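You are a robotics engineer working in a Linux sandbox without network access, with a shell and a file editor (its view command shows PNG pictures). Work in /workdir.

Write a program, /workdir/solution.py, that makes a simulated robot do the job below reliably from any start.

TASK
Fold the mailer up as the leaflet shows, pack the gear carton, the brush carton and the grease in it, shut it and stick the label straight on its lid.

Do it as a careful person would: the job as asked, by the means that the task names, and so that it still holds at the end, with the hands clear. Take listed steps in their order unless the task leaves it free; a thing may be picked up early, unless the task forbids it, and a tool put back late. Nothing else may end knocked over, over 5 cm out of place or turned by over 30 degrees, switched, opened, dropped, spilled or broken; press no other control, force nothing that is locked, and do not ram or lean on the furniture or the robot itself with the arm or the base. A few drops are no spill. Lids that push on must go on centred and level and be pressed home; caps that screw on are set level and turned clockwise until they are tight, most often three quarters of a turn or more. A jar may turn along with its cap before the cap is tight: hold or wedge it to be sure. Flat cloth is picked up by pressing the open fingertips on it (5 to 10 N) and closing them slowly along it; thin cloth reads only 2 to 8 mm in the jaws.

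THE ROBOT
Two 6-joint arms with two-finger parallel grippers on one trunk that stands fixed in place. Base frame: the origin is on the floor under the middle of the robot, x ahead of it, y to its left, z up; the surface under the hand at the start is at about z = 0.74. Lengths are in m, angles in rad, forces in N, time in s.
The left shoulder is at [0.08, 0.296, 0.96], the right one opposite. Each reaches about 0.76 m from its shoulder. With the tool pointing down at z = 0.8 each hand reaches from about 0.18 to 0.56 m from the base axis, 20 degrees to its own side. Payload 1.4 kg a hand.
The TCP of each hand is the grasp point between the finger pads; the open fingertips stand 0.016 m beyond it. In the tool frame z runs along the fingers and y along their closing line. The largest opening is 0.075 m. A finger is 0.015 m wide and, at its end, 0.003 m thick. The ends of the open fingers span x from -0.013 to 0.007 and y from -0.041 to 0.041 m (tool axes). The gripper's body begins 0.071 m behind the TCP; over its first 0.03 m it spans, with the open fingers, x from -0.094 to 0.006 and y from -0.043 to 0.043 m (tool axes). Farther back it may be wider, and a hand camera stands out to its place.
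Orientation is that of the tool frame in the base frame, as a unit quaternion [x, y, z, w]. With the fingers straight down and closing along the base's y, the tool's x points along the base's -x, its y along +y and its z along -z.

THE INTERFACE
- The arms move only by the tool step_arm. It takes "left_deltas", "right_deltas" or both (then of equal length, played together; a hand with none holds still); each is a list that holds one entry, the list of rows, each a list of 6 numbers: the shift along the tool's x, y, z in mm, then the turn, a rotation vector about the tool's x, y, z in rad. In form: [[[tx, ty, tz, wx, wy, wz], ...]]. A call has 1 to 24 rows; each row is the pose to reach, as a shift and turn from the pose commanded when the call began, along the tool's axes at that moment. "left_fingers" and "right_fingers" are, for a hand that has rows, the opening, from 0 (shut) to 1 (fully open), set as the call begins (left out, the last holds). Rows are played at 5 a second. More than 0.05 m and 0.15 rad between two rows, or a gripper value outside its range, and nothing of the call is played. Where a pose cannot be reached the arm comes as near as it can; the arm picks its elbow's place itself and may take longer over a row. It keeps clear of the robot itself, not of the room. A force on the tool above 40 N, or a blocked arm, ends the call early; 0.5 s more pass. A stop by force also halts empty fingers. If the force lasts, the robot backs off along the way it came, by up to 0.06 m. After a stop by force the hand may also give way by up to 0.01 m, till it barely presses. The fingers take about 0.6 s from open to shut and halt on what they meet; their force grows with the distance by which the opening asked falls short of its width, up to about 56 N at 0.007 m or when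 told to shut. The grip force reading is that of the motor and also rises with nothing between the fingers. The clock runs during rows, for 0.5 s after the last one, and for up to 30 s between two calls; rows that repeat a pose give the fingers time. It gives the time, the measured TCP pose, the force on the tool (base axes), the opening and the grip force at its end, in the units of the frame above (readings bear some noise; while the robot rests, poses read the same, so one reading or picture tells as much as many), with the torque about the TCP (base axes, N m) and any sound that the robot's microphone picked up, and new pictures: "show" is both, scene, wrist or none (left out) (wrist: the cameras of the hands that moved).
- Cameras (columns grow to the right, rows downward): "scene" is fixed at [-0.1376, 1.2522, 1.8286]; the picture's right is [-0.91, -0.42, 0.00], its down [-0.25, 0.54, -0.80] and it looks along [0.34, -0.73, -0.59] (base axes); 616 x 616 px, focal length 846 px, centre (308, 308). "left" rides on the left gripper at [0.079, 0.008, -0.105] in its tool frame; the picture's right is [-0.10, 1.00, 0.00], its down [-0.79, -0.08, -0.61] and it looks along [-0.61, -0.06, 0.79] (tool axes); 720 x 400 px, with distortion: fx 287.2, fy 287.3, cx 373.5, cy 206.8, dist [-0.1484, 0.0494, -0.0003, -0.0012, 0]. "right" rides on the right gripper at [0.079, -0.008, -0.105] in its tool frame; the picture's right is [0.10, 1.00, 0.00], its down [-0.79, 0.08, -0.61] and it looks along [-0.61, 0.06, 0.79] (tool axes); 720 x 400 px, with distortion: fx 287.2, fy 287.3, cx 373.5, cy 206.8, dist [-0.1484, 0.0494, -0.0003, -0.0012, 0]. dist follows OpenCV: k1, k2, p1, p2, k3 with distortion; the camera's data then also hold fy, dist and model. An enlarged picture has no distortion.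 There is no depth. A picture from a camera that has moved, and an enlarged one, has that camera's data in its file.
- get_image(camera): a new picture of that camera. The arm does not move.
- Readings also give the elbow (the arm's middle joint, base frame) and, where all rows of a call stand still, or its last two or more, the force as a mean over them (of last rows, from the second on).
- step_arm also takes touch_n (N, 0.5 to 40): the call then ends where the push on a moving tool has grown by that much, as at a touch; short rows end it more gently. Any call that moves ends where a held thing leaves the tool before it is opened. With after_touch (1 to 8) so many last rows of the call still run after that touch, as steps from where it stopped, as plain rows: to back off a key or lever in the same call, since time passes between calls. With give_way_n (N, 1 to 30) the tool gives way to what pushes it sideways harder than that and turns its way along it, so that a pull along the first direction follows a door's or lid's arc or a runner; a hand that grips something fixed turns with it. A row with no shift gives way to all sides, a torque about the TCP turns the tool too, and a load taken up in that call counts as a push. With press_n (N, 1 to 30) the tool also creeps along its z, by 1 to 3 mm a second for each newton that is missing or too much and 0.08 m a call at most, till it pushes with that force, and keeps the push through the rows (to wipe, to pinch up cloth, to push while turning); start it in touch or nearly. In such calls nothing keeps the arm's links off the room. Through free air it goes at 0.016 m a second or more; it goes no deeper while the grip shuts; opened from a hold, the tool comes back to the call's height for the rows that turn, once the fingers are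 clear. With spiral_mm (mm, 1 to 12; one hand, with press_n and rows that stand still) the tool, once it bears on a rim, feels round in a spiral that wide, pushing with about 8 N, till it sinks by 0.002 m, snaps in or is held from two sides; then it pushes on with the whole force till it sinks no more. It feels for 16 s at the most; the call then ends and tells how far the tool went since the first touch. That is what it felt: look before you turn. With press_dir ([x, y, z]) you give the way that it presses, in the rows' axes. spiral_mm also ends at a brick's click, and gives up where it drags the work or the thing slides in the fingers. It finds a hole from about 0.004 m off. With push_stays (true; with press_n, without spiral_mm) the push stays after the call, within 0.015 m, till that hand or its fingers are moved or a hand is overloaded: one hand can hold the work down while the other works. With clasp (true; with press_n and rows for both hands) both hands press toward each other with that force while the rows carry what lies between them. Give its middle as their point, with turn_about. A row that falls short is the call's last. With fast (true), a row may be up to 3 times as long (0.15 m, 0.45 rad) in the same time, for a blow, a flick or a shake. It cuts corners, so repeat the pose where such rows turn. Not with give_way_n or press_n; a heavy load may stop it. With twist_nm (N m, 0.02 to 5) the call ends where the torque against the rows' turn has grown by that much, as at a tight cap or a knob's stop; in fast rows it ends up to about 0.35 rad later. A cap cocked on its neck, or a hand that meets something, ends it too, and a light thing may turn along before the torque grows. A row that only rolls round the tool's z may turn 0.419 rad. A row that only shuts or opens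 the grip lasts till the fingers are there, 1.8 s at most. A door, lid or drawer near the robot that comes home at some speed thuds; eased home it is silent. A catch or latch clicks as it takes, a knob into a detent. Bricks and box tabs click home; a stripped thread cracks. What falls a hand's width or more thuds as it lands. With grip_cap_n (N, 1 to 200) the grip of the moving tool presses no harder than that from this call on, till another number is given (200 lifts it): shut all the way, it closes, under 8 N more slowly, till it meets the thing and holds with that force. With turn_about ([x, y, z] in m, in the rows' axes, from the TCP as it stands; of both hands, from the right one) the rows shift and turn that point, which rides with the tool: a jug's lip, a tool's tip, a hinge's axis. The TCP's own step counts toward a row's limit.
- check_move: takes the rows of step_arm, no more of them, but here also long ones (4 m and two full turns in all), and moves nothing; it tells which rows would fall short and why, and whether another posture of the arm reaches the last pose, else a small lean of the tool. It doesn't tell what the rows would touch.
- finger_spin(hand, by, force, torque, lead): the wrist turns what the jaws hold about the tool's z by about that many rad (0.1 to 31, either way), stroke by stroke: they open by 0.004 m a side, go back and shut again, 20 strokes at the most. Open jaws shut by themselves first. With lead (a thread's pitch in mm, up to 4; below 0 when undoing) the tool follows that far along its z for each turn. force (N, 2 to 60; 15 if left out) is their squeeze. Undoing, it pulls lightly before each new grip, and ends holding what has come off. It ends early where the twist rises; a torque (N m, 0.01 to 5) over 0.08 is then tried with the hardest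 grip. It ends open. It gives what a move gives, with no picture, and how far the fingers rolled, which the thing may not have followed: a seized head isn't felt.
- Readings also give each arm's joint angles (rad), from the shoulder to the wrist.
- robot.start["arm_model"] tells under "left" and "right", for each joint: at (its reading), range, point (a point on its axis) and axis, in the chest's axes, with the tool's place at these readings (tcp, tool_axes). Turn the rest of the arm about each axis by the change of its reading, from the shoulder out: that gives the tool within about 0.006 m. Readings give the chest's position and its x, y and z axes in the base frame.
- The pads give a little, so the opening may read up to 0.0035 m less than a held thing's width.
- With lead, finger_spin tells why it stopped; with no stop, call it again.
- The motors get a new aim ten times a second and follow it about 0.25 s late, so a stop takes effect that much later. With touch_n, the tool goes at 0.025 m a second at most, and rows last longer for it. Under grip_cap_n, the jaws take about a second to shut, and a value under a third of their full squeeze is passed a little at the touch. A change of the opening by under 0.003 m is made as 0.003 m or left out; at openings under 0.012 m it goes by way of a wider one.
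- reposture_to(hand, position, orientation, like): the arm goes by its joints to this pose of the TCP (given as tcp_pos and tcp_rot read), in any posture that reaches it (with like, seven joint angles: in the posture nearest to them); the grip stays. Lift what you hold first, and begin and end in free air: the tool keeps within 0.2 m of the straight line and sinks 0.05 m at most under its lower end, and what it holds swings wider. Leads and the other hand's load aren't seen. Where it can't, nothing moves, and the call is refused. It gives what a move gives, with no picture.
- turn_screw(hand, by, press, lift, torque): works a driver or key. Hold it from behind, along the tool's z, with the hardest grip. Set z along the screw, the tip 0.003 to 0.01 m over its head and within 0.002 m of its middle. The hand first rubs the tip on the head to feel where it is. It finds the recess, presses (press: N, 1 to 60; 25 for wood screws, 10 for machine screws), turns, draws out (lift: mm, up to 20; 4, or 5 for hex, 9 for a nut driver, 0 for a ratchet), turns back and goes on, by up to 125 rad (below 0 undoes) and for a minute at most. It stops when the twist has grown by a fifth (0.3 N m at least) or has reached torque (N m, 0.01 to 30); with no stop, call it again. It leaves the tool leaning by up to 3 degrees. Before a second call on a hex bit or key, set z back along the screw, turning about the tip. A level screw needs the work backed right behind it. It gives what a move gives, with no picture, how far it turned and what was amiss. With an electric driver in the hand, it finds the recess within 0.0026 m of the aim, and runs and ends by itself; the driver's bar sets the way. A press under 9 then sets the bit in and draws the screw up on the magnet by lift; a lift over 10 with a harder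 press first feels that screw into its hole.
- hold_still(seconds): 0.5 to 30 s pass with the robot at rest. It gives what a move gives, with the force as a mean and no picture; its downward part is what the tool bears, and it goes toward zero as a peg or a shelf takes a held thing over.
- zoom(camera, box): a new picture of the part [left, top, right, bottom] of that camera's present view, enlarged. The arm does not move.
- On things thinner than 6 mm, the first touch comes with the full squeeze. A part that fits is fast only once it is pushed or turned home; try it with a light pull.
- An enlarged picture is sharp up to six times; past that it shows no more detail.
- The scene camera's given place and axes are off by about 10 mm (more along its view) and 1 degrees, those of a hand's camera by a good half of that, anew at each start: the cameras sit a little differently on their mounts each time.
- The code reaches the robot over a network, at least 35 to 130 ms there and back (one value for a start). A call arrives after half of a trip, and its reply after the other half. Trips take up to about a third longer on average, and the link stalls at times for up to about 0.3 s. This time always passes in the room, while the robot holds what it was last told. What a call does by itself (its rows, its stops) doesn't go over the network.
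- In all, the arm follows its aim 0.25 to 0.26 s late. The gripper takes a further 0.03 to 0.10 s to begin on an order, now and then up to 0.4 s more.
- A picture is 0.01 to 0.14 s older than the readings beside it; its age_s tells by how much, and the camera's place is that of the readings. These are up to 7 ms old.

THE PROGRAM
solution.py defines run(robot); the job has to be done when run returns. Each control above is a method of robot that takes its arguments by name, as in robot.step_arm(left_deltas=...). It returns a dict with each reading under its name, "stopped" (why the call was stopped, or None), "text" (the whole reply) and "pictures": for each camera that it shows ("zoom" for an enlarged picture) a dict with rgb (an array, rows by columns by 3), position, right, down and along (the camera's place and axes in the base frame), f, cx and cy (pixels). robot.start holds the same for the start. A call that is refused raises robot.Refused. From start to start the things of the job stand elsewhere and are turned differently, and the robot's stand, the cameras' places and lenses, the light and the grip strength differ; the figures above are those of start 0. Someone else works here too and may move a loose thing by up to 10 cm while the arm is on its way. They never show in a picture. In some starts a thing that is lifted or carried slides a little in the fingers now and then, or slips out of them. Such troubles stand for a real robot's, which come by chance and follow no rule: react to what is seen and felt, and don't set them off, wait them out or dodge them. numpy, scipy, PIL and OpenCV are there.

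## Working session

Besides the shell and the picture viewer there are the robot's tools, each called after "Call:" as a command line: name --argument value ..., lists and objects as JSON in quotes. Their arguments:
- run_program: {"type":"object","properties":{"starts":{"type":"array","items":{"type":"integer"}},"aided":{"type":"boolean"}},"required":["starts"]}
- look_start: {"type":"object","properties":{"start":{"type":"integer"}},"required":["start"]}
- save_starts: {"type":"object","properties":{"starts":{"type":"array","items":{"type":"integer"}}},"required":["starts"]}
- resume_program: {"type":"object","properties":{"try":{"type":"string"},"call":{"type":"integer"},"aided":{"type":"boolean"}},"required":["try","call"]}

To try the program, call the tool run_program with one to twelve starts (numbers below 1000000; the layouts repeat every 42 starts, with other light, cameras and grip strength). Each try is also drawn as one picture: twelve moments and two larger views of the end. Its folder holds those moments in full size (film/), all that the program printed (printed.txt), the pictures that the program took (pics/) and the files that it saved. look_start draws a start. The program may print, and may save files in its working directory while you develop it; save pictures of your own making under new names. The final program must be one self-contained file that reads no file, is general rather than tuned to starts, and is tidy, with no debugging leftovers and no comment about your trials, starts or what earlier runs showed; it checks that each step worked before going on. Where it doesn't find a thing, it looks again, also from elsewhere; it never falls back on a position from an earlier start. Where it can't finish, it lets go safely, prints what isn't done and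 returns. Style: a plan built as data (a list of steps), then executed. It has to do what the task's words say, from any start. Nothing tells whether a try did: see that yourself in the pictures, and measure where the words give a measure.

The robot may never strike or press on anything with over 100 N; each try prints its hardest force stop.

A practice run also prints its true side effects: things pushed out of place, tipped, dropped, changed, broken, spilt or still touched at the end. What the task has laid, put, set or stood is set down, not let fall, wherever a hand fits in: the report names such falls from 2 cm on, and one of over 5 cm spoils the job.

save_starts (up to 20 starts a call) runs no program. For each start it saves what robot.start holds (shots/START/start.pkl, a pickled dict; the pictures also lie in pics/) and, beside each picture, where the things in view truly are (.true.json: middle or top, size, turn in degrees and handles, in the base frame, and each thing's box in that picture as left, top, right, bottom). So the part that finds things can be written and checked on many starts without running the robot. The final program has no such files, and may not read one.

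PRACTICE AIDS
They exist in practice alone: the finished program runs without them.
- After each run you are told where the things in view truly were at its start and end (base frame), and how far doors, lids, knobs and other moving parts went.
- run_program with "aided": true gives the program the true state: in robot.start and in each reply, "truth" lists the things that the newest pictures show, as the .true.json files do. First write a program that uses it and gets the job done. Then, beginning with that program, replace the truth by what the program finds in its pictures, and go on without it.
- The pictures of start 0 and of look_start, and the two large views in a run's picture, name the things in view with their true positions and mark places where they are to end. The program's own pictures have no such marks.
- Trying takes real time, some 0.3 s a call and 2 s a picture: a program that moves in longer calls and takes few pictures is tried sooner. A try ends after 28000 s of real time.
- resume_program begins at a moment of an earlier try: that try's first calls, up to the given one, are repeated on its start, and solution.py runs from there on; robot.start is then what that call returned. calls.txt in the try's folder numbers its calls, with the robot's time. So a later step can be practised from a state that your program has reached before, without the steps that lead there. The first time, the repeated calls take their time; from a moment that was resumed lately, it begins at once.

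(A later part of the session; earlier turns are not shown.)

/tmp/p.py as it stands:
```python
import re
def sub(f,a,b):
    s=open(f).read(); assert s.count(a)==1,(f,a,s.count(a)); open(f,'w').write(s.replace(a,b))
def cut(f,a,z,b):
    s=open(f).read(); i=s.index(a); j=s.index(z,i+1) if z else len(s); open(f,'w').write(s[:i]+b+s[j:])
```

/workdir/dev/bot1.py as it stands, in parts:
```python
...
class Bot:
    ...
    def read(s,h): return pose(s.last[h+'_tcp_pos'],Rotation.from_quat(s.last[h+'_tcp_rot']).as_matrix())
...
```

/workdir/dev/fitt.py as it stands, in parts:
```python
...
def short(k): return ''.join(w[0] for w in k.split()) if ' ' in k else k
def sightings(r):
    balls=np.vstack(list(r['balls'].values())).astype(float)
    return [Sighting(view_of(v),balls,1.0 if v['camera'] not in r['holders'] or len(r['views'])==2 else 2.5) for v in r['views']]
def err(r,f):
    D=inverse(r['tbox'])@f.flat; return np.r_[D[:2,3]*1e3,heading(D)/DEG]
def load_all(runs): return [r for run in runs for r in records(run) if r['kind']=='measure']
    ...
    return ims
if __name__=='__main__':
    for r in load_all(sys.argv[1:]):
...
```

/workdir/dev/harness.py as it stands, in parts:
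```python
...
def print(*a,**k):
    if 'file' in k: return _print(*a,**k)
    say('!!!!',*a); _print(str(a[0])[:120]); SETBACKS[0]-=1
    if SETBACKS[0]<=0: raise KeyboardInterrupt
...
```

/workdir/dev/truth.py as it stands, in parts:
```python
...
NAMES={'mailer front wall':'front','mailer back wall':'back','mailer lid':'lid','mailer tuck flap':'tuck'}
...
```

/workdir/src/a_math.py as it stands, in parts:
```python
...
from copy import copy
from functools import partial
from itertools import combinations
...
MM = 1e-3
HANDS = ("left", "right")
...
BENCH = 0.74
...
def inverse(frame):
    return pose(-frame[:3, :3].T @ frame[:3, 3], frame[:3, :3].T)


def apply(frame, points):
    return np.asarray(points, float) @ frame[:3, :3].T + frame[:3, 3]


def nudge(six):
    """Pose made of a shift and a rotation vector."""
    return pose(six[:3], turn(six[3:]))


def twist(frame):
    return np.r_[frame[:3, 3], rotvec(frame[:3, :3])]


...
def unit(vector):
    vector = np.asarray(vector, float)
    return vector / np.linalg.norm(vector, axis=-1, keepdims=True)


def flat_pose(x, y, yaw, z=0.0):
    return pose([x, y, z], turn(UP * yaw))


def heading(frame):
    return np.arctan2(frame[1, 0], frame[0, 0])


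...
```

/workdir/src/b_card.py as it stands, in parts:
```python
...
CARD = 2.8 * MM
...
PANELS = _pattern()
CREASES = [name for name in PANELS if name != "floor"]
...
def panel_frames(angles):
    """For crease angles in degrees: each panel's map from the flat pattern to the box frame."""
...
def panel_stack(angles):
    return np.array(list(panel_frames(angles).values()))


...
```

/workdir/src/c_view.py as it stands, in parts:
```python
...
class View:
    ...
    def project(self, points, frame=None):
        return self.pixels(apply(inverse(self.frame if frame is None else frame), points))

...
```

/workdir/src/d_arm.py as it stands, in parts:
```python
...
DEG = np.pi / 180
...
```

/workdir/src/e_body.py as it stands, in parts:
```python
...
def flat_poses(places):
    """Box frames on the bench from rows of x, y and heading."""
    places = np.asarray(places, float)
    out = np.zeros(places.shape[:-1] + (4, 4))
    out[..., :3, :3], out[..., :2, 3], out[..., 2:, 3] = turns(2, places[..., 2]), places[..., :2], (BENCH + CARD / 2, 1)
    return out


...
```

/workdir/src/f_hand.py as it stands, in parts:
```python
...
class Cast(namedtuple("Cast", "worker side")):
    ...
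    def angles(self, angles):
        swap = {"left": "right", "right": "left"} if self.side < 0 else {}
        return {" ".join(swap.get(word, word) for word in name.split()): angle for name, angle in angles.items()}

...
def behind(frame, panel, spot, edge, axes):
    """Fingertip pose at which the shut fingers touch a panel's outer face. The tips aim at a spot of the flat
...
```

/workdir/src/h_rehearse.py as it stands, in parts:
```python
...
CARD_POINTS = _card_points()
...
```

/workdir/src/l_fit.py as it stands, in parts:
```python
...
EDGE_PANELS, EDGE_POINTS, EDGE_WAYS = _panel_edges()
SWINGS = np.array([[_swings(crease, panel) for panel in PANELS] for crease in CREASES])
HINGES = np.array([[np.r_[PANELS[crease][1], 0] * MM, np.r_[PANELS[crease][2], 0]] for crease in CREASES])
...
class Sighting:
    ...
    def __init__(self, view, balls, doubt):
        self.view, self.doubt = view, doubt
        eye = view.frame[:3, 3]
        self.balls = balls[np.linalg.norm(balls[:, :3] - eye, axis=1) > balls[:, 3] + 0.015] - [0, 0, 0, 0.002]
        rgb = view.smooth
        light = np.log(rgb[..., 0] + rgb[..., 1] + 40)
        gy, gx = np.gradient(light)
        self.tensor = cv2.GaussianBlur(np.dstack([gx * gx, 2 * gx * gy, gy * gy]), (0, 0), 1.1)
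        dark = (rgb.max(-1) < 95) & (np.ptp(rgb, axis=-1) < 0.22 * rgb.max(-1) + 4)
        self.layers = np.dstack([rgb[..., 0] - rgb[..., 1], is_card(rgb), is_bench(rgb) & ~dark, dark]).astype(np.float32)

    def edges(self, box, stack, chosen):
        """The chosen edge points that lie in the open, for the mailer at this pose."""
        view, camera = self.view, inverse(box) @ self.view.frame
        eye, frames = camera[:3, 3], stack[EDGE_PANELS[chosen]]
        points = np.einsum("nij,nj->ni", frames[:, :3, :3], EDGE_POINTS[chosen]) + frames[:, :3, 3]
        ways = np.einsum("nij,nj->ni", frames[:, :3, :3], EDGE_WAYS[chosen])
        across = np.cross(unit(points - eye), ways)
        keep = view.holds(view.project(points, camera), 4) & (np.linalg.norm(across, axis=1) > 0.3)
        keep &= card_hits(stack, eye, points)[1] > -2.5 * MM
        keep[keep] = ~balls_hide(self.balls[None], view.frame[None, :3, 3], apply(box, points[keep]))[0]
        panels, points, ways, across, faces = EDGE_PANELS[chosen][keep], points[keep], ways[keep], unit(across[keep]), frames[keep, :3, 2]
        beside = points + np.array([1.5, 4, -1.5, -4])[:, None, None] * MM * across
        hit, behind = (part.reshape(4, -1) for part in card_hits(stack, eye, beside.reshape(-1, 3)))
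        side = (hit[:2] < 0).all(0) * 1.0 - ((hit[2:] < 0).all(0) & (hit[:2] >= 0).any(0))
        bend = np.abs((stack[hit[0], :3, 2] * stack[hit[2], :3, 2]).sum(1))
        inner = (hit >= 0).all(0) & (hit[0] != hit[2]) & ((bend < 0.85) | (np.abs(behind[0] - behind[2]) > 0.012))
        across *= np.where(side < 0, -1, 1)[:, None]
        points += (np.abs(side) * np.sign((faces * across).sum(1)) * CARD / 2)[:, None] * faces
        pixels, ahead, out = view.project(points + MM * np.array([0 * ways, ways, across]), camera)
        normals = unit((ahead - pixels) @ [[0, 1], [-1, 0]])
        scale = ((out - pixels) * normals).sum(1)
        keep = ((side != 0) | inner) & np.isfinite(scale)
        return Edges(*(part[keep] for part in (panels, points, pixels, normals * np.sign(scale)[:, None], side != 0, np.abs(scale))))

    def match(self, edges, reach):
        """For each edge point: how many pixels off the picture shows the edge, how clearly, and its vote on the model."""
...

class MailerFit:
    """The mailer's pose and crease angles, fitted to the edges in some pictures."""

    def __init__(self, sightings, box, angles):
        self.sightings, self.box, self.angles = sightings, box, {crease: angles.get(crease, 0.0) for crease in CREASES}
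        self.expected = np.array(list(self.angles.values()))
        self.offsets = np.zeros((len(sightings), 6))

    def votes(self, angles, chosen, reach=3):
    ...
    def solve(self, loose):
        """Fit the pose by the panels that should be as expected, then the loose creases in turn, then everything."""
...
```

View /tmp/m.png

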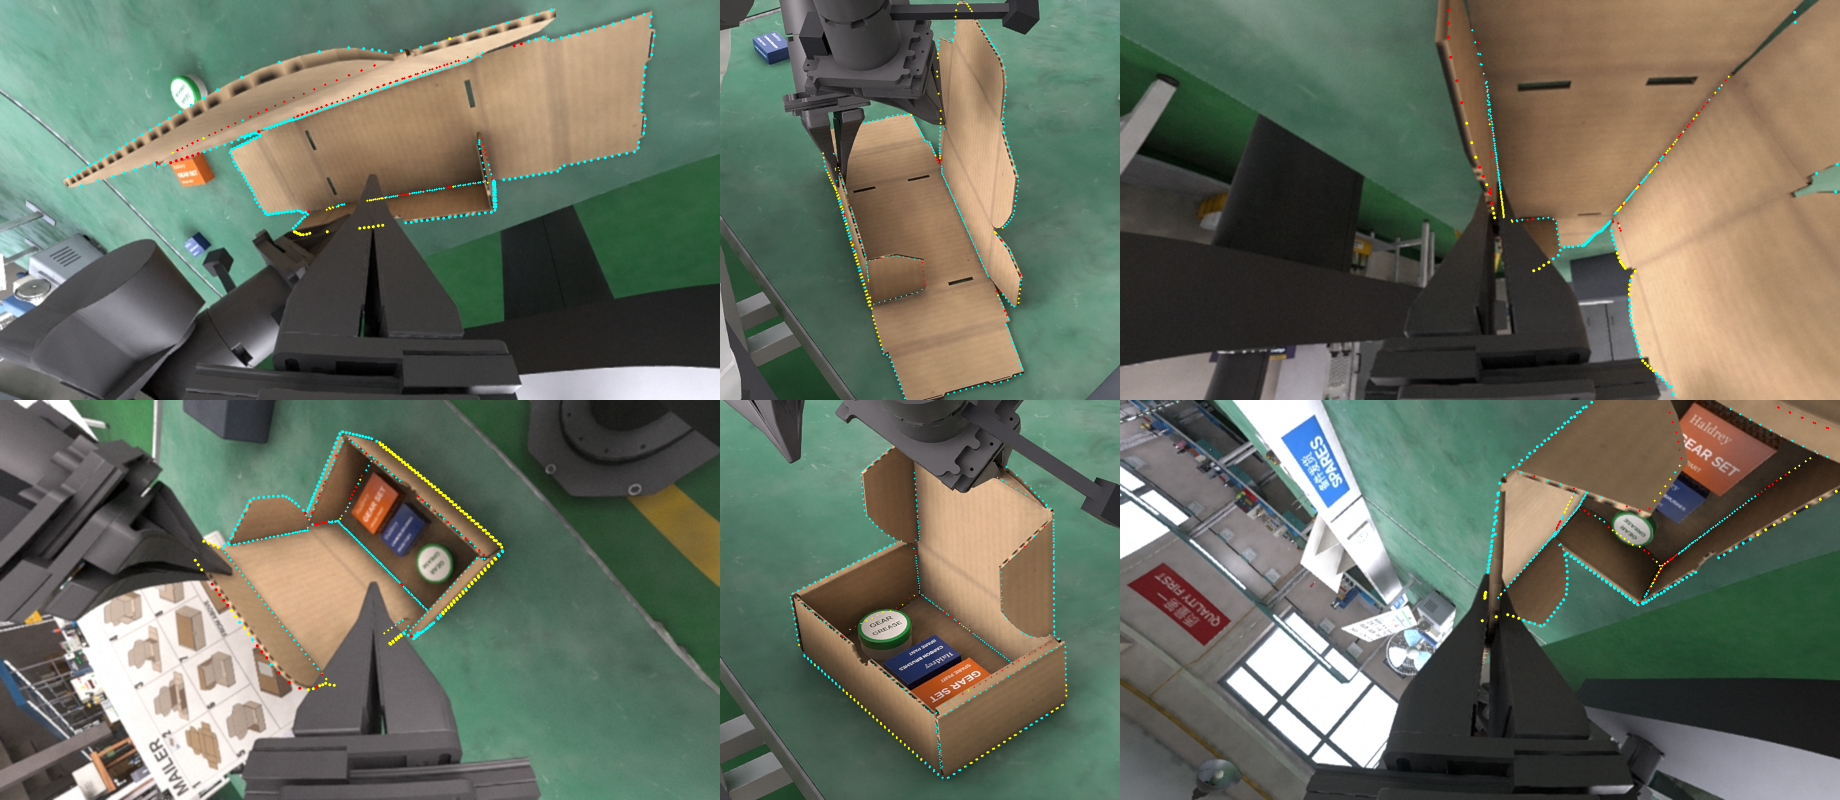

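```bash
cd /workdir; grep -n "CARD_POINTS =" -B12 src/h_rehearse.py | head -30; cat > /tmp/e.py <<'E'
exec(open('/tmp/p.py').read())
f='src/l_fit.py'
sub(f,'''        dark = (rgb.max(-1) < 95) & (np.ptp(rgb, axis=-1) < 0.22 * rgb.max(-1) + 4)
''','''        dark = (rgb.max(-1) < 95) & (np.ptp(rgb, axis=-1) < 0.16 * rgb.max(-1) + 4)
        dark = cv2.morphologyEx(dark.astype(np.uint8), cv2.MORPH_OPEN, np.ones((5, 5), np.uint8)) > 0
''')
sub(f,'''        inner = (hit >= 0).all(0) & (hit[0] != hit[2]) & ((bend < 0.85) | (np.abs(behind[0] - behind[2]) > 0.012))
''','''        step = np.abs((behind[0] - behind[2]) * (unit(points - eye) * faces).sum(1))
        inner = (hit >= 0).all(0) & (hit[0] != hit[2]) & ((bend < 0.85) | (step > 0.008))
''')
cut(f,'class MailerFit',None,'''    def cover(self, points):
        """For sets of points in the base frame: how many of each set show as card, less those that show as bench."""
        grid = np.nan_to_num(self.view.project(points), nan=-99).astype(np.float32)
        return cv2.remap(cv2.GaussianBlur(self.layers[..., 1] - self.layers[..., 2], (0, 0), 2), grid, None, cv2.INTER_LINEAR).sum(1)


def likely_places(sightings, box, angles, count=3):
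    """Poses of the mailer near this one at which it best covers the card in the pictures."""
    points = np.vstack([apply(frame, CARD_POINTS[name]) for name, frame in panel_frames(angles).items()])[::17]
    shifts = np.arange(-0.12, 0.121, 0.01)
    places = np.array(list(product(shifts, shifts, np.arange(-42, 43, 6) * DEG))) + [*box[:2, 3], heading(box)]
    boxes = flat_poses(places)
    spread = points @ boxes[:, :3, :3].swapaxes(1, 2) + boxes[:, None, :3, 3]
    worth = sum(sighting.cover(spread) for sighting in sightings)
    for _ in range(count):
        best = worth.argmax()
        yield boxes[best]
        worth[np.abs((places - places[best]) / [0.025, 0.025, 10 * DEG]).max(1) < 1] = -np.inf


class MailerFit:
    """The mailer's pose and crease angles, fitted to the edges in some pictures.
    Loose creases may be at any angle, locked ones are known, and the rest is probably as expected."""

    def __init__(self, sightings, box, angles, loose=(), locked=()):
        self.sightings, self.box, self.angles = sightings, box, {crease: angles.get(crease, 0.0) for crease in CREASES}
        self.expected, self.offsets = dict(self.angles), np.zeros((len(sightings), 6))
        self.leeway = np.array([0.5 if crease in locked else 8.0 if crease in loose else 4.0 for crease in CREASES])
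        free = [crease for crease in CREASES if crease not in locked and "top" not in crease]
        loose = [crease for crease in free if crease in loose]
        self.refine((14, 9, 5), self.fixed_by(loose), 0.4)
        for k, crease in enumerate(loose):
            self.scan(crease, self.fixed_by(loose[k + 1:]))
        self.refine((8, 5, 3), self.fixed_by(()))
        for _ in range(4):
            self.tally()
            doubted = [crease for crease in free if self.against[crease] > 6 + 0.3 * self.support[crease]]
            if not doubted:
                break
            before = self.score, self.box, dict(self.angles), dict(self.expected), self.offsets
            free.remove(doubted[0])
            self.scan(doubted[0], self.fixed_by(()))
            self.refine((6, 3), self.fixed_by(()))
            if self.tally() < before[0]:
                _, self.box, self.angles, self.expected, self.offsets = before
        self.refine((3,), self.fixed_by(()))
        self.tally()

    @staticmethod
    def fixed_by(creases):
        """The panels that none of these creases swings."""
        return ~SWINGS[[crease in creases for crease in CREASES]].any(0)

    @property
    def flat(self):
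        return flat_pose(*self.box[:2, 3], heading(self.box), BENCH + CARD / 2)

    def votes(self, angles, chosen, reach):
        """The panel and the vote of each chosen edge point that shows."""
        stack = panel_stack(angles)
        edges = [sighting.edges(self.box @ nudge(offset), stack, chosen) for sighting, offset in zip(self.sightings, self.offsets)]
        return (np.concatenate([part.panels for part in edges]),
                np.concatenate([sighting.match(part, reach)[2] for sighting, part in zip(self.sightings, edges)]))

    def tally(self):
        """Add up the votes for and against what each crease swings; returns their sum over the whole mailer."""
        panels, votes = self.votes(self.angles, np.ones(len(EDGE_PANELS), bool), 2)
        swung = SWINGS[:, panels]
        self.support, self.against = (dict(zip(CREASES, swung @ part.clip(0))) for part in (votes, -votes))
        self.score, self.agreement = votes.sum(), votes.clip(0).sum() / max(np.abs(votes).sum(), 1)
        return self.score

    def scan(self, crease, panels):
        """Try a crease at all angles, judging by those of these panels that it swings."""
        chosen = (panels & SWINGS[CREASES.index(crease)])[EDGE_PANELS]
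        chosen[np.flatnonzero(chosen)[::2]] = chosen.sum() < 120
        if "inner" in crease:
            tried = [{crease: 0.55 * roll, PANELS[crease][0]: 0.45 * roll} for roll in range(-6, 190, 4)]
        else:
            tried = [{crease: angle} for angle in range(-12, 125, 2 if crease == "back" else 3)]
        worth = [self.votes({**self.angles, **change}, chosen, 4)[1].sum() + 2 * (abs(change[crease] - self.expected[crease]) < 12)
                 for change in tried]
        self.angles.update(tried[np.argmax(worth)])
        self.expected.update(tried[np.argmax(worth)])
        self.refine((5,), panels)

    def refine(self, reaches, panels, give=1.0):
        """Gauss-Newton steps on the edges of these panels. Each picture may see the mailer a little offset."""
        chosen, count = panels[EDGE_PANELS], len(CREASES)
        doubts = [sighting.doubt * np.repeat([MM, 0.2 * DEG], 3) for sighting in self.sightings]
        firmness = np.concatenate([give * self.leeway, [0.02, 0.02, 0.5 * MM, 0.4 * DEG, 0.4 * DEG, 0.1], *doubts]) ** -2.0
        for reach in reaches:
            stack = panel_stack(self.angles)
            rows, misses, weights, noise = map(np.concatenate, zip(*(self.equations(k, stack, chosen, reach)
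                                                                     for k in range(len(self.sightings)))))
            now = np.r_[[self.angles[crease] - self.expected[crease] for crease in CREASES],
                        twist(inverse(self.flat) @ self.box), self.offsets.ravel()]
            step = np.zeros(len(now))
            for _ in range(4):
                weighted = rows.T * weights / (1 + ((misses - rows @ step) / np.maximum(noise, reach / 4)) ** 2) ** 2
                step = np.linalg.solve(weighted @ rows + np.diag(firmness), weighted @ misses - firmness * now)
            self.angles = {crease: self.angles[crease] + change for crease, change in zip(CREASES, step)}
            self.box, self.offsets = self.box @ nudge(step[count:count + 6]), self.offsets + step[count + 6:].reshape(-1, 6)

    def equations(self, k, stack, chosen, reach):
        """For picture k: how each edge point moves with the unknowns, how far it is off, its weight and its noise."""
        sighting, box, count = self.sightings[k], self.box @ nudge(self.offsets[k]), len(CREASES)
        edges = sighting.edges(box, stack, chosen)
        miss, clarity, _ = sighting.match(edges, reach)
        moved = sighting.view.project(edges.points + np.eye(3)[:, None] * MM, inverse(box) @ sighting.view.frame)
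        slope = np.nan_to_num(((moved - edges.pixels) * edges.normals).sum(-1).T / MM)
        torque = np.cross(edges.points, slope)
        origins, axes = np.einsum("cij,ckj->kci", stack[1:, :3, :3], HINGES)
        rows = np.zeros((len(miss), count + 6 + self.offsets.size))
        rows[:, :count] = (torque @ axes.T + slope @ np.cross(origins + stack[1:, :3, 3], axes).T) * SWINGS.T[edges.panels] * DEG
        rows[:, count:count + 6] = rows[:, count + 6 + 6 * k:count + 12 + 6 * k] = np.c_[slope, torque]
        noise = np.hypot(0.5, 0.5 * edges.scale) * np.where(edges.outline, 1, 1.7)
        return rows, miss, (clarity - 0.3).clip(0) / (2 * noise) ** 2, noise
''')
s=open(f).read().replace("vote))\n\n\n    def cover","vote))\n\n    def cover"); open(f,'w').write(s)
E
python3 /tmp/e.py; sed -n 1,12p src/a_math.py; python3 - <<'E'
s=open('/workdir/dev/fitt.py').read()
s=s[:s.index("if __name__")]+'''def locked(r):
    a=r['tangles']; return [f'{s} {p}' for s in HANDS if a.get(s+' inner',0)>90 and a.get(s+' top',0)>76 for p in('outer','top','inner')]
def fit(r,mode,S=None):
    S=S or sightings(r); box,angles=r['box'],dict(r['angles']); rng=np.random.default_rng(r['n']); L=locked(r)
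    angles.update({k:r['tangles'].get(k,90) for k in L})
    if mode=='wrong':
        for k in r['creases']:
            if k not in L: angles[k]=0 if r['tangles'].get(k,0)>45 else 90
        box=box@flat_pose(*rng.normal(size=2)*0.003,rng.normal()*DEG)
    if mode=='moved':
        a=rng.uniform(0,7); d=rng.uniform(0.015,0.1); box=box@flat_pose(d*np.cos(a),d*np.sin(a),rng.uniform(-20,20)*DEG)
    f=MailerFit(S,box,angles,r['creases'],L); f.first=f.agreement
    if f.agreement<0.8 or f.score<60: f=max([f]+[MailerFit(S,b,angles,r['creases'],L) for b in likely_places(S,box,angles)],key=lambda f:f.score); f.first=-1
    return f
def job(a):
    r,mode=a; t0=time.time(); f=fit(r,mode); e=err(r,f); seen={NAMES[k] for v in r['views'] for k in v['truth'] if k in NAMES}
    bad=' '.join(f'{short(k)}{"*"*(k in r["creases"])}={a:.0f}({r["tangles"][k]:.0f})' for k,a in f.angles.items() if k in seen and abs(a-r['tangles'][k])>(4 if k in('back','lid') else 7 if 'top' not in k and 'inner' not in k else 20))
    sup=min([f.support[k] for k in r['creases'] if 'top' not in k and 'inner' not in k]+[99]) if len(r['creases'])<5 else 99
    return dict(e=e,t=time.time()-t0,score=f.score,ag=f.agreement,sup=sup,text=f"{r['run'][-2:]} {r['n']} {e.round(1)} sc {f.score:.0f} ag {f.agreement:.2f} sup {sup:.0f} {'reloc' if f.first<0 else ''} {bad}",bad=bad)
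if __name__=='__main__':
    from multiprocessing import Pool
    mode=sys.argv[1]; R=load_all(sys.argv[2:])
    if mode=='wrong': R=[r for r in R if r['creases']]
    if mode=='moved': R=[r for r in R if not r['holders']][::2]
    O=Pool(2).map(job,[(r,mode) for r in R],1); E=np.array([o['e'] for o in O])
    for o in O:
        if o['bad'] or np.abs(o['e']*[1,1,3]).max()>3.5 or o['ag']<0.82 or o['sup']<6: print(o['text'])
    print(len(O),'rms',np.sqrt((E**2).mean(0)),'time',np.mean([o['t'] for o in O]).round(2),'score',np.percentile([o['score'] for o in O],[0,5,50]),'ag',np.percentile([o['ag'] for o in O],[0,5,50]))
'''
open('/workdir/dev/fitt.py','w').write(s)
E
sed -i 's/^from functools import partial/from functools import partial\nfrom itertools import product/' src/a_math.py; time python3 dev/fitt.py plain 069_start{1,2,4,5,8,12} 2>&1 | tail -70
```

```text
8-
9-
10-def _card_points(spacing=6.0):
11-    points = {}
12-    for name, (*_, outline) in PANELS.items():
13-        low, high = np.min(outline, 0), np.max(outline, 0)
14-        grid = np.mgrid[low[0] + 3:high[0]:spacing, low[1] + 3:high[1]:spacing].reshape(2, -1).T
15-        flat = np.vstack([grid[_inside(outline, grid)], outline, _edge_samples(outline, 4.0)[0]])
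16-        points[name] = np.c_[flat, np.zeros(len(flat))] * MM
17-    return points
18-
19-
20:CARD_POINTS = _card_points()
import re
from collections import namedtuple
from contextlib import suppress
from copy import copy
from functools import partial
from itertools import combinations

import cv2
import numpy as np
from scipy.ndimage import minimum_filter
from scipy.spatial.transform import Rotation

t1 308 [-0.4 -0.5  0.3] sc 75 ag 0.65 sup 47 reloc 
t1 340 [-0.2 -1.2  0.4] sc 193 ag 0.85 sup 99  lbe*=99(90)
t1 366 [-0.5  0.6  0.1] sc 151 ag 0.80 sup 99  
t1 376 [ 0.1 -0.4  0.2] sc 150 ag 0.79 sup 99 reloc 
t1 458 [ 0.6  0.  -0. ] sc 180 ag 0.78 sup 23 reloc 
t2 263 [-0.1 -1.   0. ] sc 249 ag 0.79 sup 52 reloc 
t2 273 [-0.5 -0.9  0.4] sc 243 ag 0.78 sup 99 reloc 
t2 301 [ 0.7 -1.1 -0.1] sc 258 ag 0.80 sup 77 reloc 
t2 309 [ 0.4 -0.3  0.2] sc 195 ag 0.82 sup 99  
t2 320 [ 1.1 -0.3 -0.2] sc 262 ag 0.82 sup 99  
t2 333 [ 0.9 -0.6 -0. ] sc 236 ag 0.77 sup 62 reloc 
t2 373 [ 1.2 -0.4 -0.1] sc 199 ag 0.78 sup 53 reloc 
t2 381 [-0.2  0.4  0. ] sc 165 ag 0.78 sup 99 reloc 
t2 393 [ 0.9 -1.4 -0.5] sc 255 ag 0.80 sup 99  
t2 458 [0.3 0.3 0.2] sc 160 ag 0.81 sup 99  
t2 552 [ 1.3  0.7 -0.2] sc 264 ag 0.81 sup 99  
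t2 555 [ 1.1 -0.6  0. ] sc 194 ag 0.81 sup 99  
t2 567 [ 1.   0.2 -0.1] sc 252 ag 0.81 sup 38  
t2 578 [-0.  -1.3  0.2] sc 154 ag 0.74 sup 31 reloc 
t2 590 [-0.1 -0.6  0.4] sc 177 ag 0.77 sup 42 reloc 
t2 602 [ 1.1 -1.4  0. ] sc 172 ag 0.76 sup 35 reloc 
t2 609 [ 0.2 -0.8  0.2] sc 222 ag 0.81 sup 99  rfe*=103(90)
t2 612 [ 0.5 -0.4 -0.3] sc 141 ag 0.75 sup 99 reloc 
t2 625 [-0.  -0.4 -0.2] sc 206 ag 0.77 sup 35 reloc 
t2 636 [ 1.  -1.  -0.3] sc 172 ag 0.76 sup 28 reloc 
t2 647 [ 0.8 -0.7  0.1] sc 176 ag 0.76 sup 34 reloc 
t2 654 [ 0.2 -0.7  0.3] sc 234 ag 0.81 sup 99  lfe*=81(90)
t2 657 [0.9 0.  0.5] sc 162 ag 0.78 sup 99 reloc 
t2 670 [ 0.9 -1.  -0.1] sc 192 ag 0.77 sup 32 reloc 
t2 681 [ 0.2 -0.7 -0.3] sc 177 ag 0.76 sup 31 reloc 
t2 692 [ 0.5 -0.7 -0.5] sc 181 ag 0.75 sup 35 reloc 
t4 106 [0.  0.6 0.1] sc 179 ag 0.82 sup 65  
t4 159 [-0.2  0.1 -0.2] sc 180 ag 0.76 sup 99 reloc lid=-4(1)
t4 169 [-0.5  0.2 -0.2] sc 236 ag 0.81 sup 15  
t4 182 [-0.1  0.1  0.3] sc 219 ag 0.80 sup 25 reloc 
t4 322 [-1.   0.3 -0. ] sc 202 ag 0.83 sup 99  li=108(76)
t4 335 [-1.3 -0.  -0.1] sc 207 ag 0.79 sup 75 reloc 
t4 383 [-1.5  0.6  0.1] sc 208 ag 0.79 sup 60 reloc 
t4 392 [-1.8  0.7 -0.1] sc 131 ag 0.72 sup 99 reloc 
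t4 398 [-1.6  0.8  0. ] sc 134 ag 0.71 sup 99 reloc 
t4 457 [-0.1  1.5  0.1] sc 172 ag 0.80 sup 99 reloc ri=108(76)
t4 468 [-1.2 -0.7  0. ] sc 206 ag 0.78 sup 99 reloc 
t4 474 [-1.2 -1.3  0.1] sc 199 ag 0.79 sup 99 reloc 
t4 529 [-1.1  0.4  0.1] sc 249 ag 0.78 sup 25 reloc 
t4 559 [-1.5  1.5  0.3] sc 236 ag 0.85 sup 99  rw*=33(85)
t4 575 [-0.5  0.7  0.1] sc 170 ag 0.80 sup 68 reloc 
t4 583 [-0.4  0.7  0. ] sc 170 ag 0.78 sup 67 reloc 
t4 586 [-1.9  0.7  0.1] sc 214 ag 0.85 sup 99  tuck*=27(38)
t4 594 [-1.8  0.6  0. ] sc 177 ag 0.79 sup 73 reloc 
t5 195 [ 0.   0.9 -0.4] sc 276 ag 0.87 sup 18  rfe=93(80)
t5 203 [-0.3 -0.   0.2] sc 174 ag 0.81 sup 99  
t5 214 [ 0.4 -1.3 -0. ] sc 189 ag 0.81 sup 99  
t5 226 [ 0.5 -1.1  0. ] sc 206 ag 0.75 sup 12 reloc 
t5 237 [-0.  -0.   0.1] sc 214 ag 0.82 sup 36  
t5 258 [ 2.  -0.5 -0. ] sc 254 ag 0.81 sup 41  
t5 298 [ 2.6 -0.9 -0.1] sc 213 ag 0.79 sup 52 reloc 
t5 332 [ 0.9 -0.5 -0.1] sc 189 ag 0.72 sup 21 reloc 
t5 396 [0.5 0.1 0.2] sc 197 ag 0.82 sup 99  
t5 460 [-0.2  0.2  0.1] sc 116 ag 0.78 sup 99 reloc 
t5 470 [ 0.5 -0.4  0. ] sc 163 ag 0.80 sup 99  
t5 476 [ 0.1 -0.2 -0. ] sc 170 ag 0.79 sup 99 reloc 
t5 511 [-0.3  0.5 -0.2] sc 199 ag 0.79 sup 99 reloc 
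t5 565 [-0.7  0.3  0.2] sc 162 ag 0.76 sup 18 reloc 
t5 586 [-0.3  0.3  0.3] sc 192 ag 0.91 sup 4  
t8 125 [0.7 0.2 0.1] sc 139 ag 0.80 sup 99  
t8 146 [ 1.9  0.2 -0.1] sc 149 ag 0.79 sup 65 reloc 
t8 205 [ 0.8 -2.   0. ] sc 52 ag 0.60 sup 99 reloc front*=93(83) back*=12(23) lbe*=103(1)
t8 208 [-0.1 -1.2  0.3] sc 12 ag 0.52 sup 99 reloc front=97(83) back=10(23)
12 74 [-1.1  0.6  0.1] sc 145 ag 0.80 sup 99 reloc lfe*=-8(0)
224 rms [0.86 0.72 0.18] time 2.4 score [ 12.44 145.21 217.53] ag [0.52 0.76 0.86]
real	4m32.445s
user	8m23.307s
sys	0m24.857s
```

```bash
cd /workdir; wc -l src/*.py dev/*.py; cat src/m_job.py
```

```text
   119 src/a_math.py
   129 src/b_card.py
   153 src/c_view.py
   294 src/d_arm.py
   154 src/e_body.py
   259 src/f_hand.py
   330 src/g_moves.py
   159 src/h_rehearse.py
    87 src/hh_grasp.py
   125 src/i_route.py
   159 src/j_pilot.py
   112 src/k_things.py
   203 src/l_fit.py
   233 src/m_job.py
    87 src/n_survey.py
   219 src/o_plan.py
    30 dev/base0.py
    38 dev/bot1.py
    23 dev/coll.py
    30 dev/data.py
    41 dev/dry.py
    13 dev/e1.py
    60 dev/e1_old.py
    25 dev/e2.py
    39 dev/e3.py
    40 dev/e4.py
    17 dev/e_tilt.py
    22 dev/feas.py
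    46 dev/fitt.py
    18 dev/geo.py
   162 dev/harness.py
    58 dev/job.py
    37 dev/k0.py
   109 dev/kin.py
    17 dev/lay.py
     6 dev/lib.py
    26 dev/lib0.py
    14 dev/mont.py
    13 dev/outl.py
    24 dev/rect.py
    13 dev/rooms.py
    10 dev/survey.py
    13 dev/t1.py
    11 dev/t10.py
    17 dev/t12.py
    14 dev/t13.py
    25 dev/t14.py
     8 dev/t15.py
    20 dev/t16.py
    16 dev/t17.py
    17 dev/t18.py
    16 dev/t19.py
    24 dev/t2.py
    39 dev/t20.py
    10 dev/t21.py
    31 dev/t22.py
    18 dev/t23.py
    84 dev/t3.py
    33 dev/t30.py
    11 dev/t31.py
    20 dev/t32.py
    10 dev/t33.py
    10 dev/t4.py
     7 dev/t40.py
    17 dev/t41.py
     8 dev/t42.py
    14 dev/t5.py
    15 dev/t6.py
    20 dev/t7.py
    16 dev/t8.py
    15 dev/t9.py
    17 dev/tops.py
    26 dev/truth.py
    96 dev/vis0.py
  4451 total


# ---------------------------------------------------------------- the robot at work

def apart(a, b):
    """How far two poses on the bench differ, a turn counting as its sweep at 0.15 m."""
    return max(np.linalg.norm((a - b)[:2, 3]), 0.15 * abs(wrap(heading(a) - heading(b))))


class Job:
    """What the robot knows of the bench, and its means to look and to act."""

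    def __init__(self, robot):
        self.rig = Rig(robot)
        self.scene_view = View(robot.start["pictures"]["scene"])
        self.survey = Survey(self.rig.arms, self.scene_view.frame)
        self.room = Room(self.rig.arms)
        self.pilot = Pilot(self.rig, self.room, self.scene_view.frame[:3, 3])
        self.berths, self.grip, self.anchor, self.packed = {}, None, None, set()

    # ---- looking

    def camera_pose(self, camera):
        return self.survey.scene if camera == "scene" else self.rig.arms[camera].tip @ self.rig.arms[camera].camera

    def look(self, camera):
        view = self.rig.look(camera)
        view.frame, view.camera = self.camera_pose(camera), camera
        return view

    def zoom(self, points):
        """An enlarged scene picture of these points."""
        side = self.scene_view.rgb.shape[0]
        pixels = np.nan_to_num(self.scene_view.project(points, self.survey.scene))
        half = np.clip(np.ptp(pixels, axis=0).max() / 2 + 12, side / 10, side / 2 - 1)
        middle = np.clip((pixels.min(0) + pixels.max(0)) / 2, half, side - half)
        view = self.rig.zoom("scene", np.r_[middle - half, middle + half])
        view.frame, view.camera = self.survey.scene @ inverse(self.survey.given) @ view.frame, "scene"
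        return view

    def look_at(self, name, points, nearest=0.22, farthest=0.36):
        self.fly(name, self.pilot.vantage(name, points, nearest, farthest), 0.0, rest=2)
        return self.look(name)

    def card_points(self, creases=()):
        """Points on the mailer, more of them on what these creases swing."""
        frames = panel_frames(self.room.angles)
        return np.vstack([apply(self.room.box @ frames[name], CARD_POINTS[name][::24 if name in creases else 90])
                          for name in PANELS])

    def inspect(self, name, creases=()):
        """Measure the mailer, and above all these creases, with a free hand's camera and the others."""
        points = self.card_points(creases)
        views = [self.look_at(name, points), self.zoom(points)]
        self.measure(views + [self.look(holder) for holder in self.holders], creases)

    def notice(self, name, view):
        """Look for an item or the label in a picture, near its last place first."""
        kind, room = KINDS[name], self.room
        last = room.items[name].frame if name in room.items else room.label if name == "label" else None
        place = None if last is None else spot(view, kind, last[:2, 3] - 0.06, last[:2, 3] + 0.06)
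        if place is None:
            place = spot(view, kind, (0.18, -0.6), (0.78, 0.6))
        if place is None:
            return False
        if name == "label":
            place = place @ flat_pose(0, 0, np.pi * (place[0, 1] < 0))
            room.label = place @ pose([0, -LABEL_LENGTH / 2, kind.size[2]])
            room.feeder = Thing(place @ pose([0, 0.0425, 0]), (0.12, 0.118, 0.075))
        else:
            turned = 0.0 if last is None else heading(last) - heading(place)
            turned = turned if kind.ring is not None else np.pi * round(turned / np.pi)
            room.items[name] = Thing(place @ flat_pose(0, 0, turned), kind.size)
        return True

    def find(self, name):
        """Search for an item or the label with a hand's camera, all over the bench if need be."""
        hand = LABELLER if name == "label" else PACKER
        side = self.rig.arms[hand].side
        known = self.room.label if name == "label" else self.room.items[name].frame if name in self.room.items else None
        places = [(x, y * side, BENCH + 0.03) for y in (0.4, 0.15, -0.1) for x in (0.32, 0.56)]
        for place in ([] if known is None else [known[:3, 3]] * 2) + places:
            with suppress(Failed):
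                if self.notice(name, self.look_at(hand, place + _disc(140, 0)[::2], 0.25, 0.42)):
                    return
        raise Failed(f"the {name} is nowhere to be seen")

    # ---- moving

    @property
    def holders(self):
        return [self.grip.cast.hand(role) for role in self.grip.hold.roles] if self.grip else []

    def park(self, name):
        if name not in self.berths:
            self.berths[name] = self.pilot.berth(name)
        if np.abs(self.rig.arms[name].aim - self.berths[name]).max() > 0.05:
            self.pilot.fly(name, self.berths[name], 0.0, rest=0)

    def make_way(self, name, tips):
        """Park the other hand if it is idle and in the way of these poses."""
        other = other_hand(name)
        q = self.rig.arms[name].linkage.joints(np.array(tips))
        if other not in self.holders and (ball_gaps(self.pilot.bulk(name, q, 0.04), self.pilot.bulk(other)) < 0.03).any():
            self.park(other)

    def fly(self, name, goal, width=None, rest=0):
        self.make_way(name, [blend(self.rig.arms[name].aim, goal, 0.5), goal])
        self.pilot.fly(name, goal, width, rest)

    def play(self, moves, frame=None):
        """Play moves given in a frame: the box's unless told otherwise, and for a hand that holds, its anchor."""
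        frame, clicks = self.room.box if frame is None else frame, self.rig.clicks
        frames = {name: self.anchor if name in self.holders else frame for name in HANDS}
        movers = [name for name in HANDS if any(name in move.paths for move in moves)]
        if len(movers) == 1:
            self.make_way(movers[0], [frames[movers[0]] @ tip for move in moves for tip, _ in move.paths[movers[0]]])
        arrived = set(self.holders)
        for move in moves:
            if move.clicks and self.rig.clicks >= clicks + move.clicks:
                continue
            paths = {name: [(frames[name] @ tip, frames[name][:3, :3] @ push) for tip, push in path]
                     for name, path in move.paths.items()}
            for name in [name for name in paths if name not in arrived]:
                arrived.add(name)
                if np.abs(self.rig.arms[name].aim - paths[name][0][0]).max() > 0.05:
                    self.pilot.fly(name, paths[name][0][0], move.fingers.get(name))
            self.rig.move(paths, move.pace, move.fingers, **move.options)
            self.room.angles = {**self.room.angles, **move.card}
            for name, path in paths.items():
                self.verify(name, move, *path[-1])
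                if move.taps:
                    frames[name] = self.room.box = self.feel(name, path[-1][0], move.taps) @ frames[name]
            if move.dwell:
                self.rig.wait(move.dwell)

    def verify(self, name, move, tip, push):
        arm = self.rig.arms[name]
        if move.exact:
            self.rig.settle(name, tip, push)
        if move.firm and np.linalg.norm((arm.aim - arm.tip)[:3, 3]) > 0.012:
            raise Failed(f"the {name} hand slid off")
        if move.span and not move.span[0] < arm.width < move.span[1]:
            raise Failed(f"the {name} hand has no proper grip")

    def feel(self, name, over, offsets):
        """Tap the card at these offsets ahead of a pose till the fingertips sink into slots; returns the shift to there."""
        arm, heights = self.rig.arms[name], []
        for offset in offsets:
            shift = pose(-unit(over[:3, 0] * [1, 1, 0]) * offset * MM)
            down = raised(shift @ over, -3)
            self.rig.move({name: [shift @ over, shift @ over, down, (down, press(4))]}, 0.005, rest=2)
            heights.append(arm.tip[2, 3])
            if heights[-1] < np.median(heights[:-1] or heights) - 1 * MM:
                return shift
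            self.rig.move({name: [down, shift @ over]}, 0.005, rest=0)
        raise Failed(f"the {name} hand doesn't find the slots")

    def take(self, grip):
        """Take a hold of the mailer, after a last look from just above."""
        if grip == self.grip:
            return
        self.leave()
        if grip.hold is None:
            return
        holder = grip.cast.hand(HOLDER)
        for _ in range(3):
            seen = self.room.box
            moves = grip.cast.moves(grip.hold.take(grip.cast.angles(self.room.angles)))
            self.fly(holder, seen @ moves[0].paths[holder][0][0], 0.0, rest=2)
            self.measure([self.look(holder), self.zoom(self.card_points())], ())
            if apart(seen, self.room.box) < 0.015:
                break
        self.play(moves)
        self.grip, self.anchor = grip, self.room.box

    def leave(self):
        if self.grip:
            self.play(self.grip.cast.moves(self.grip.hold.leave(self.grip.cast.angles(self.room.angles))))
            self.grip = None

    def carry(self, leg):
        """Take the mailer along a leg of its route, and correct what it then is off by."""
        cast, hold = leg.grip
        self.take(leg.grip)
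        if WORKER not in hold.roles:
            self.park(cast.worker)
        for boxes in (leg.boxes[1:], leg.boxes[-1:]):
            mirror = MIRROR if cast.side < 0 else np.eye(4)
            shifts = [inverse(self.anchor) @ box @ inverse(self.room.box) @ self.anchor for box in boxes]
            self.play(cast.moves([hold.carry([mirror @ shift @ mirror for shift in shifts])]))
            self.anchor, self.room.box = self.anchor @ shifts[-1], boxes[-1]
            self.play(cast.moves(hold.take(self.room.angles)[-1:]))
            if WORKER in hold.roles:
                self.leave()
            self.inspect(cast.worker)
            if self.grip is None or apart(self.room.box, boxes[-1]) < 0.006:
                break

    def pick_up(self, name, choose):
        """Hover over an item till it is seen to lie still, then lift it. Choose gives a grasp and what goes with it."""
        for _ in range(4):
            planned, (grasp, *rest) = self.room.items[name].frame, choose()
            self.play(Cast(PACKER, 1).moves([hover_move(*grasp)]), planned)
            if not self.notice(name, self.look(PACKER)):
                self.find(name)
            elif apart(planned, self.room.items[name].frame) < 0.02:
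                self.play(Cast(PACKER, 1).moves(pick_moves(*grasp)), self.room.items[name].frame)
                self.pilot.loads[PACKER] = ITEM_LOAD
                del self.room.items[name]
                return grasp, *rest
        raise Failed(f"the {name} doesn't lie where it was seen")

    def set_aside(self, name, box, angles, sweeps):
        self.leave()
        grasp, place = self.pick_up(name, partial(side_place, self.room, name, box, angles, sweeps))
        self.play(Cast(PACKER, 1).moves(put_moves(*grasp, 35)), place)
        self.pilot.loads[PACKER], self.room.items[name] = NO_LOAD, Thing(place, KINDS[name].size)

    def let_go(self):
        """Take the load off both hands, open those that grip and lift them clear."""
        for name in sorted(HANDS, key=lambda name: name in self.holders):
            arm = self.rig.arms[name]
            self.pilot.loads[name] = NO_LOAD
            if self.pilot.gaps(name, arm.posture[None], arm.width)[0] < 0.02:
                width = min(arm.width + 0.018, 0.075) if arm.width > 0.0005 else 0.0
                with suppress(Failed):
                    self.rig.move({name: arm.tip}, fingers={name: width}, grip_cap_n=200, rest=2)
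                way = unit(UP - arm.aim[:3, 2])
                for _ in range(3):
                    with suppress(Failed):
                        self.rig.move({name: pose(0.025 * way) @ arm.aim}, 0.013, rest=0)
        self.grip = None
```

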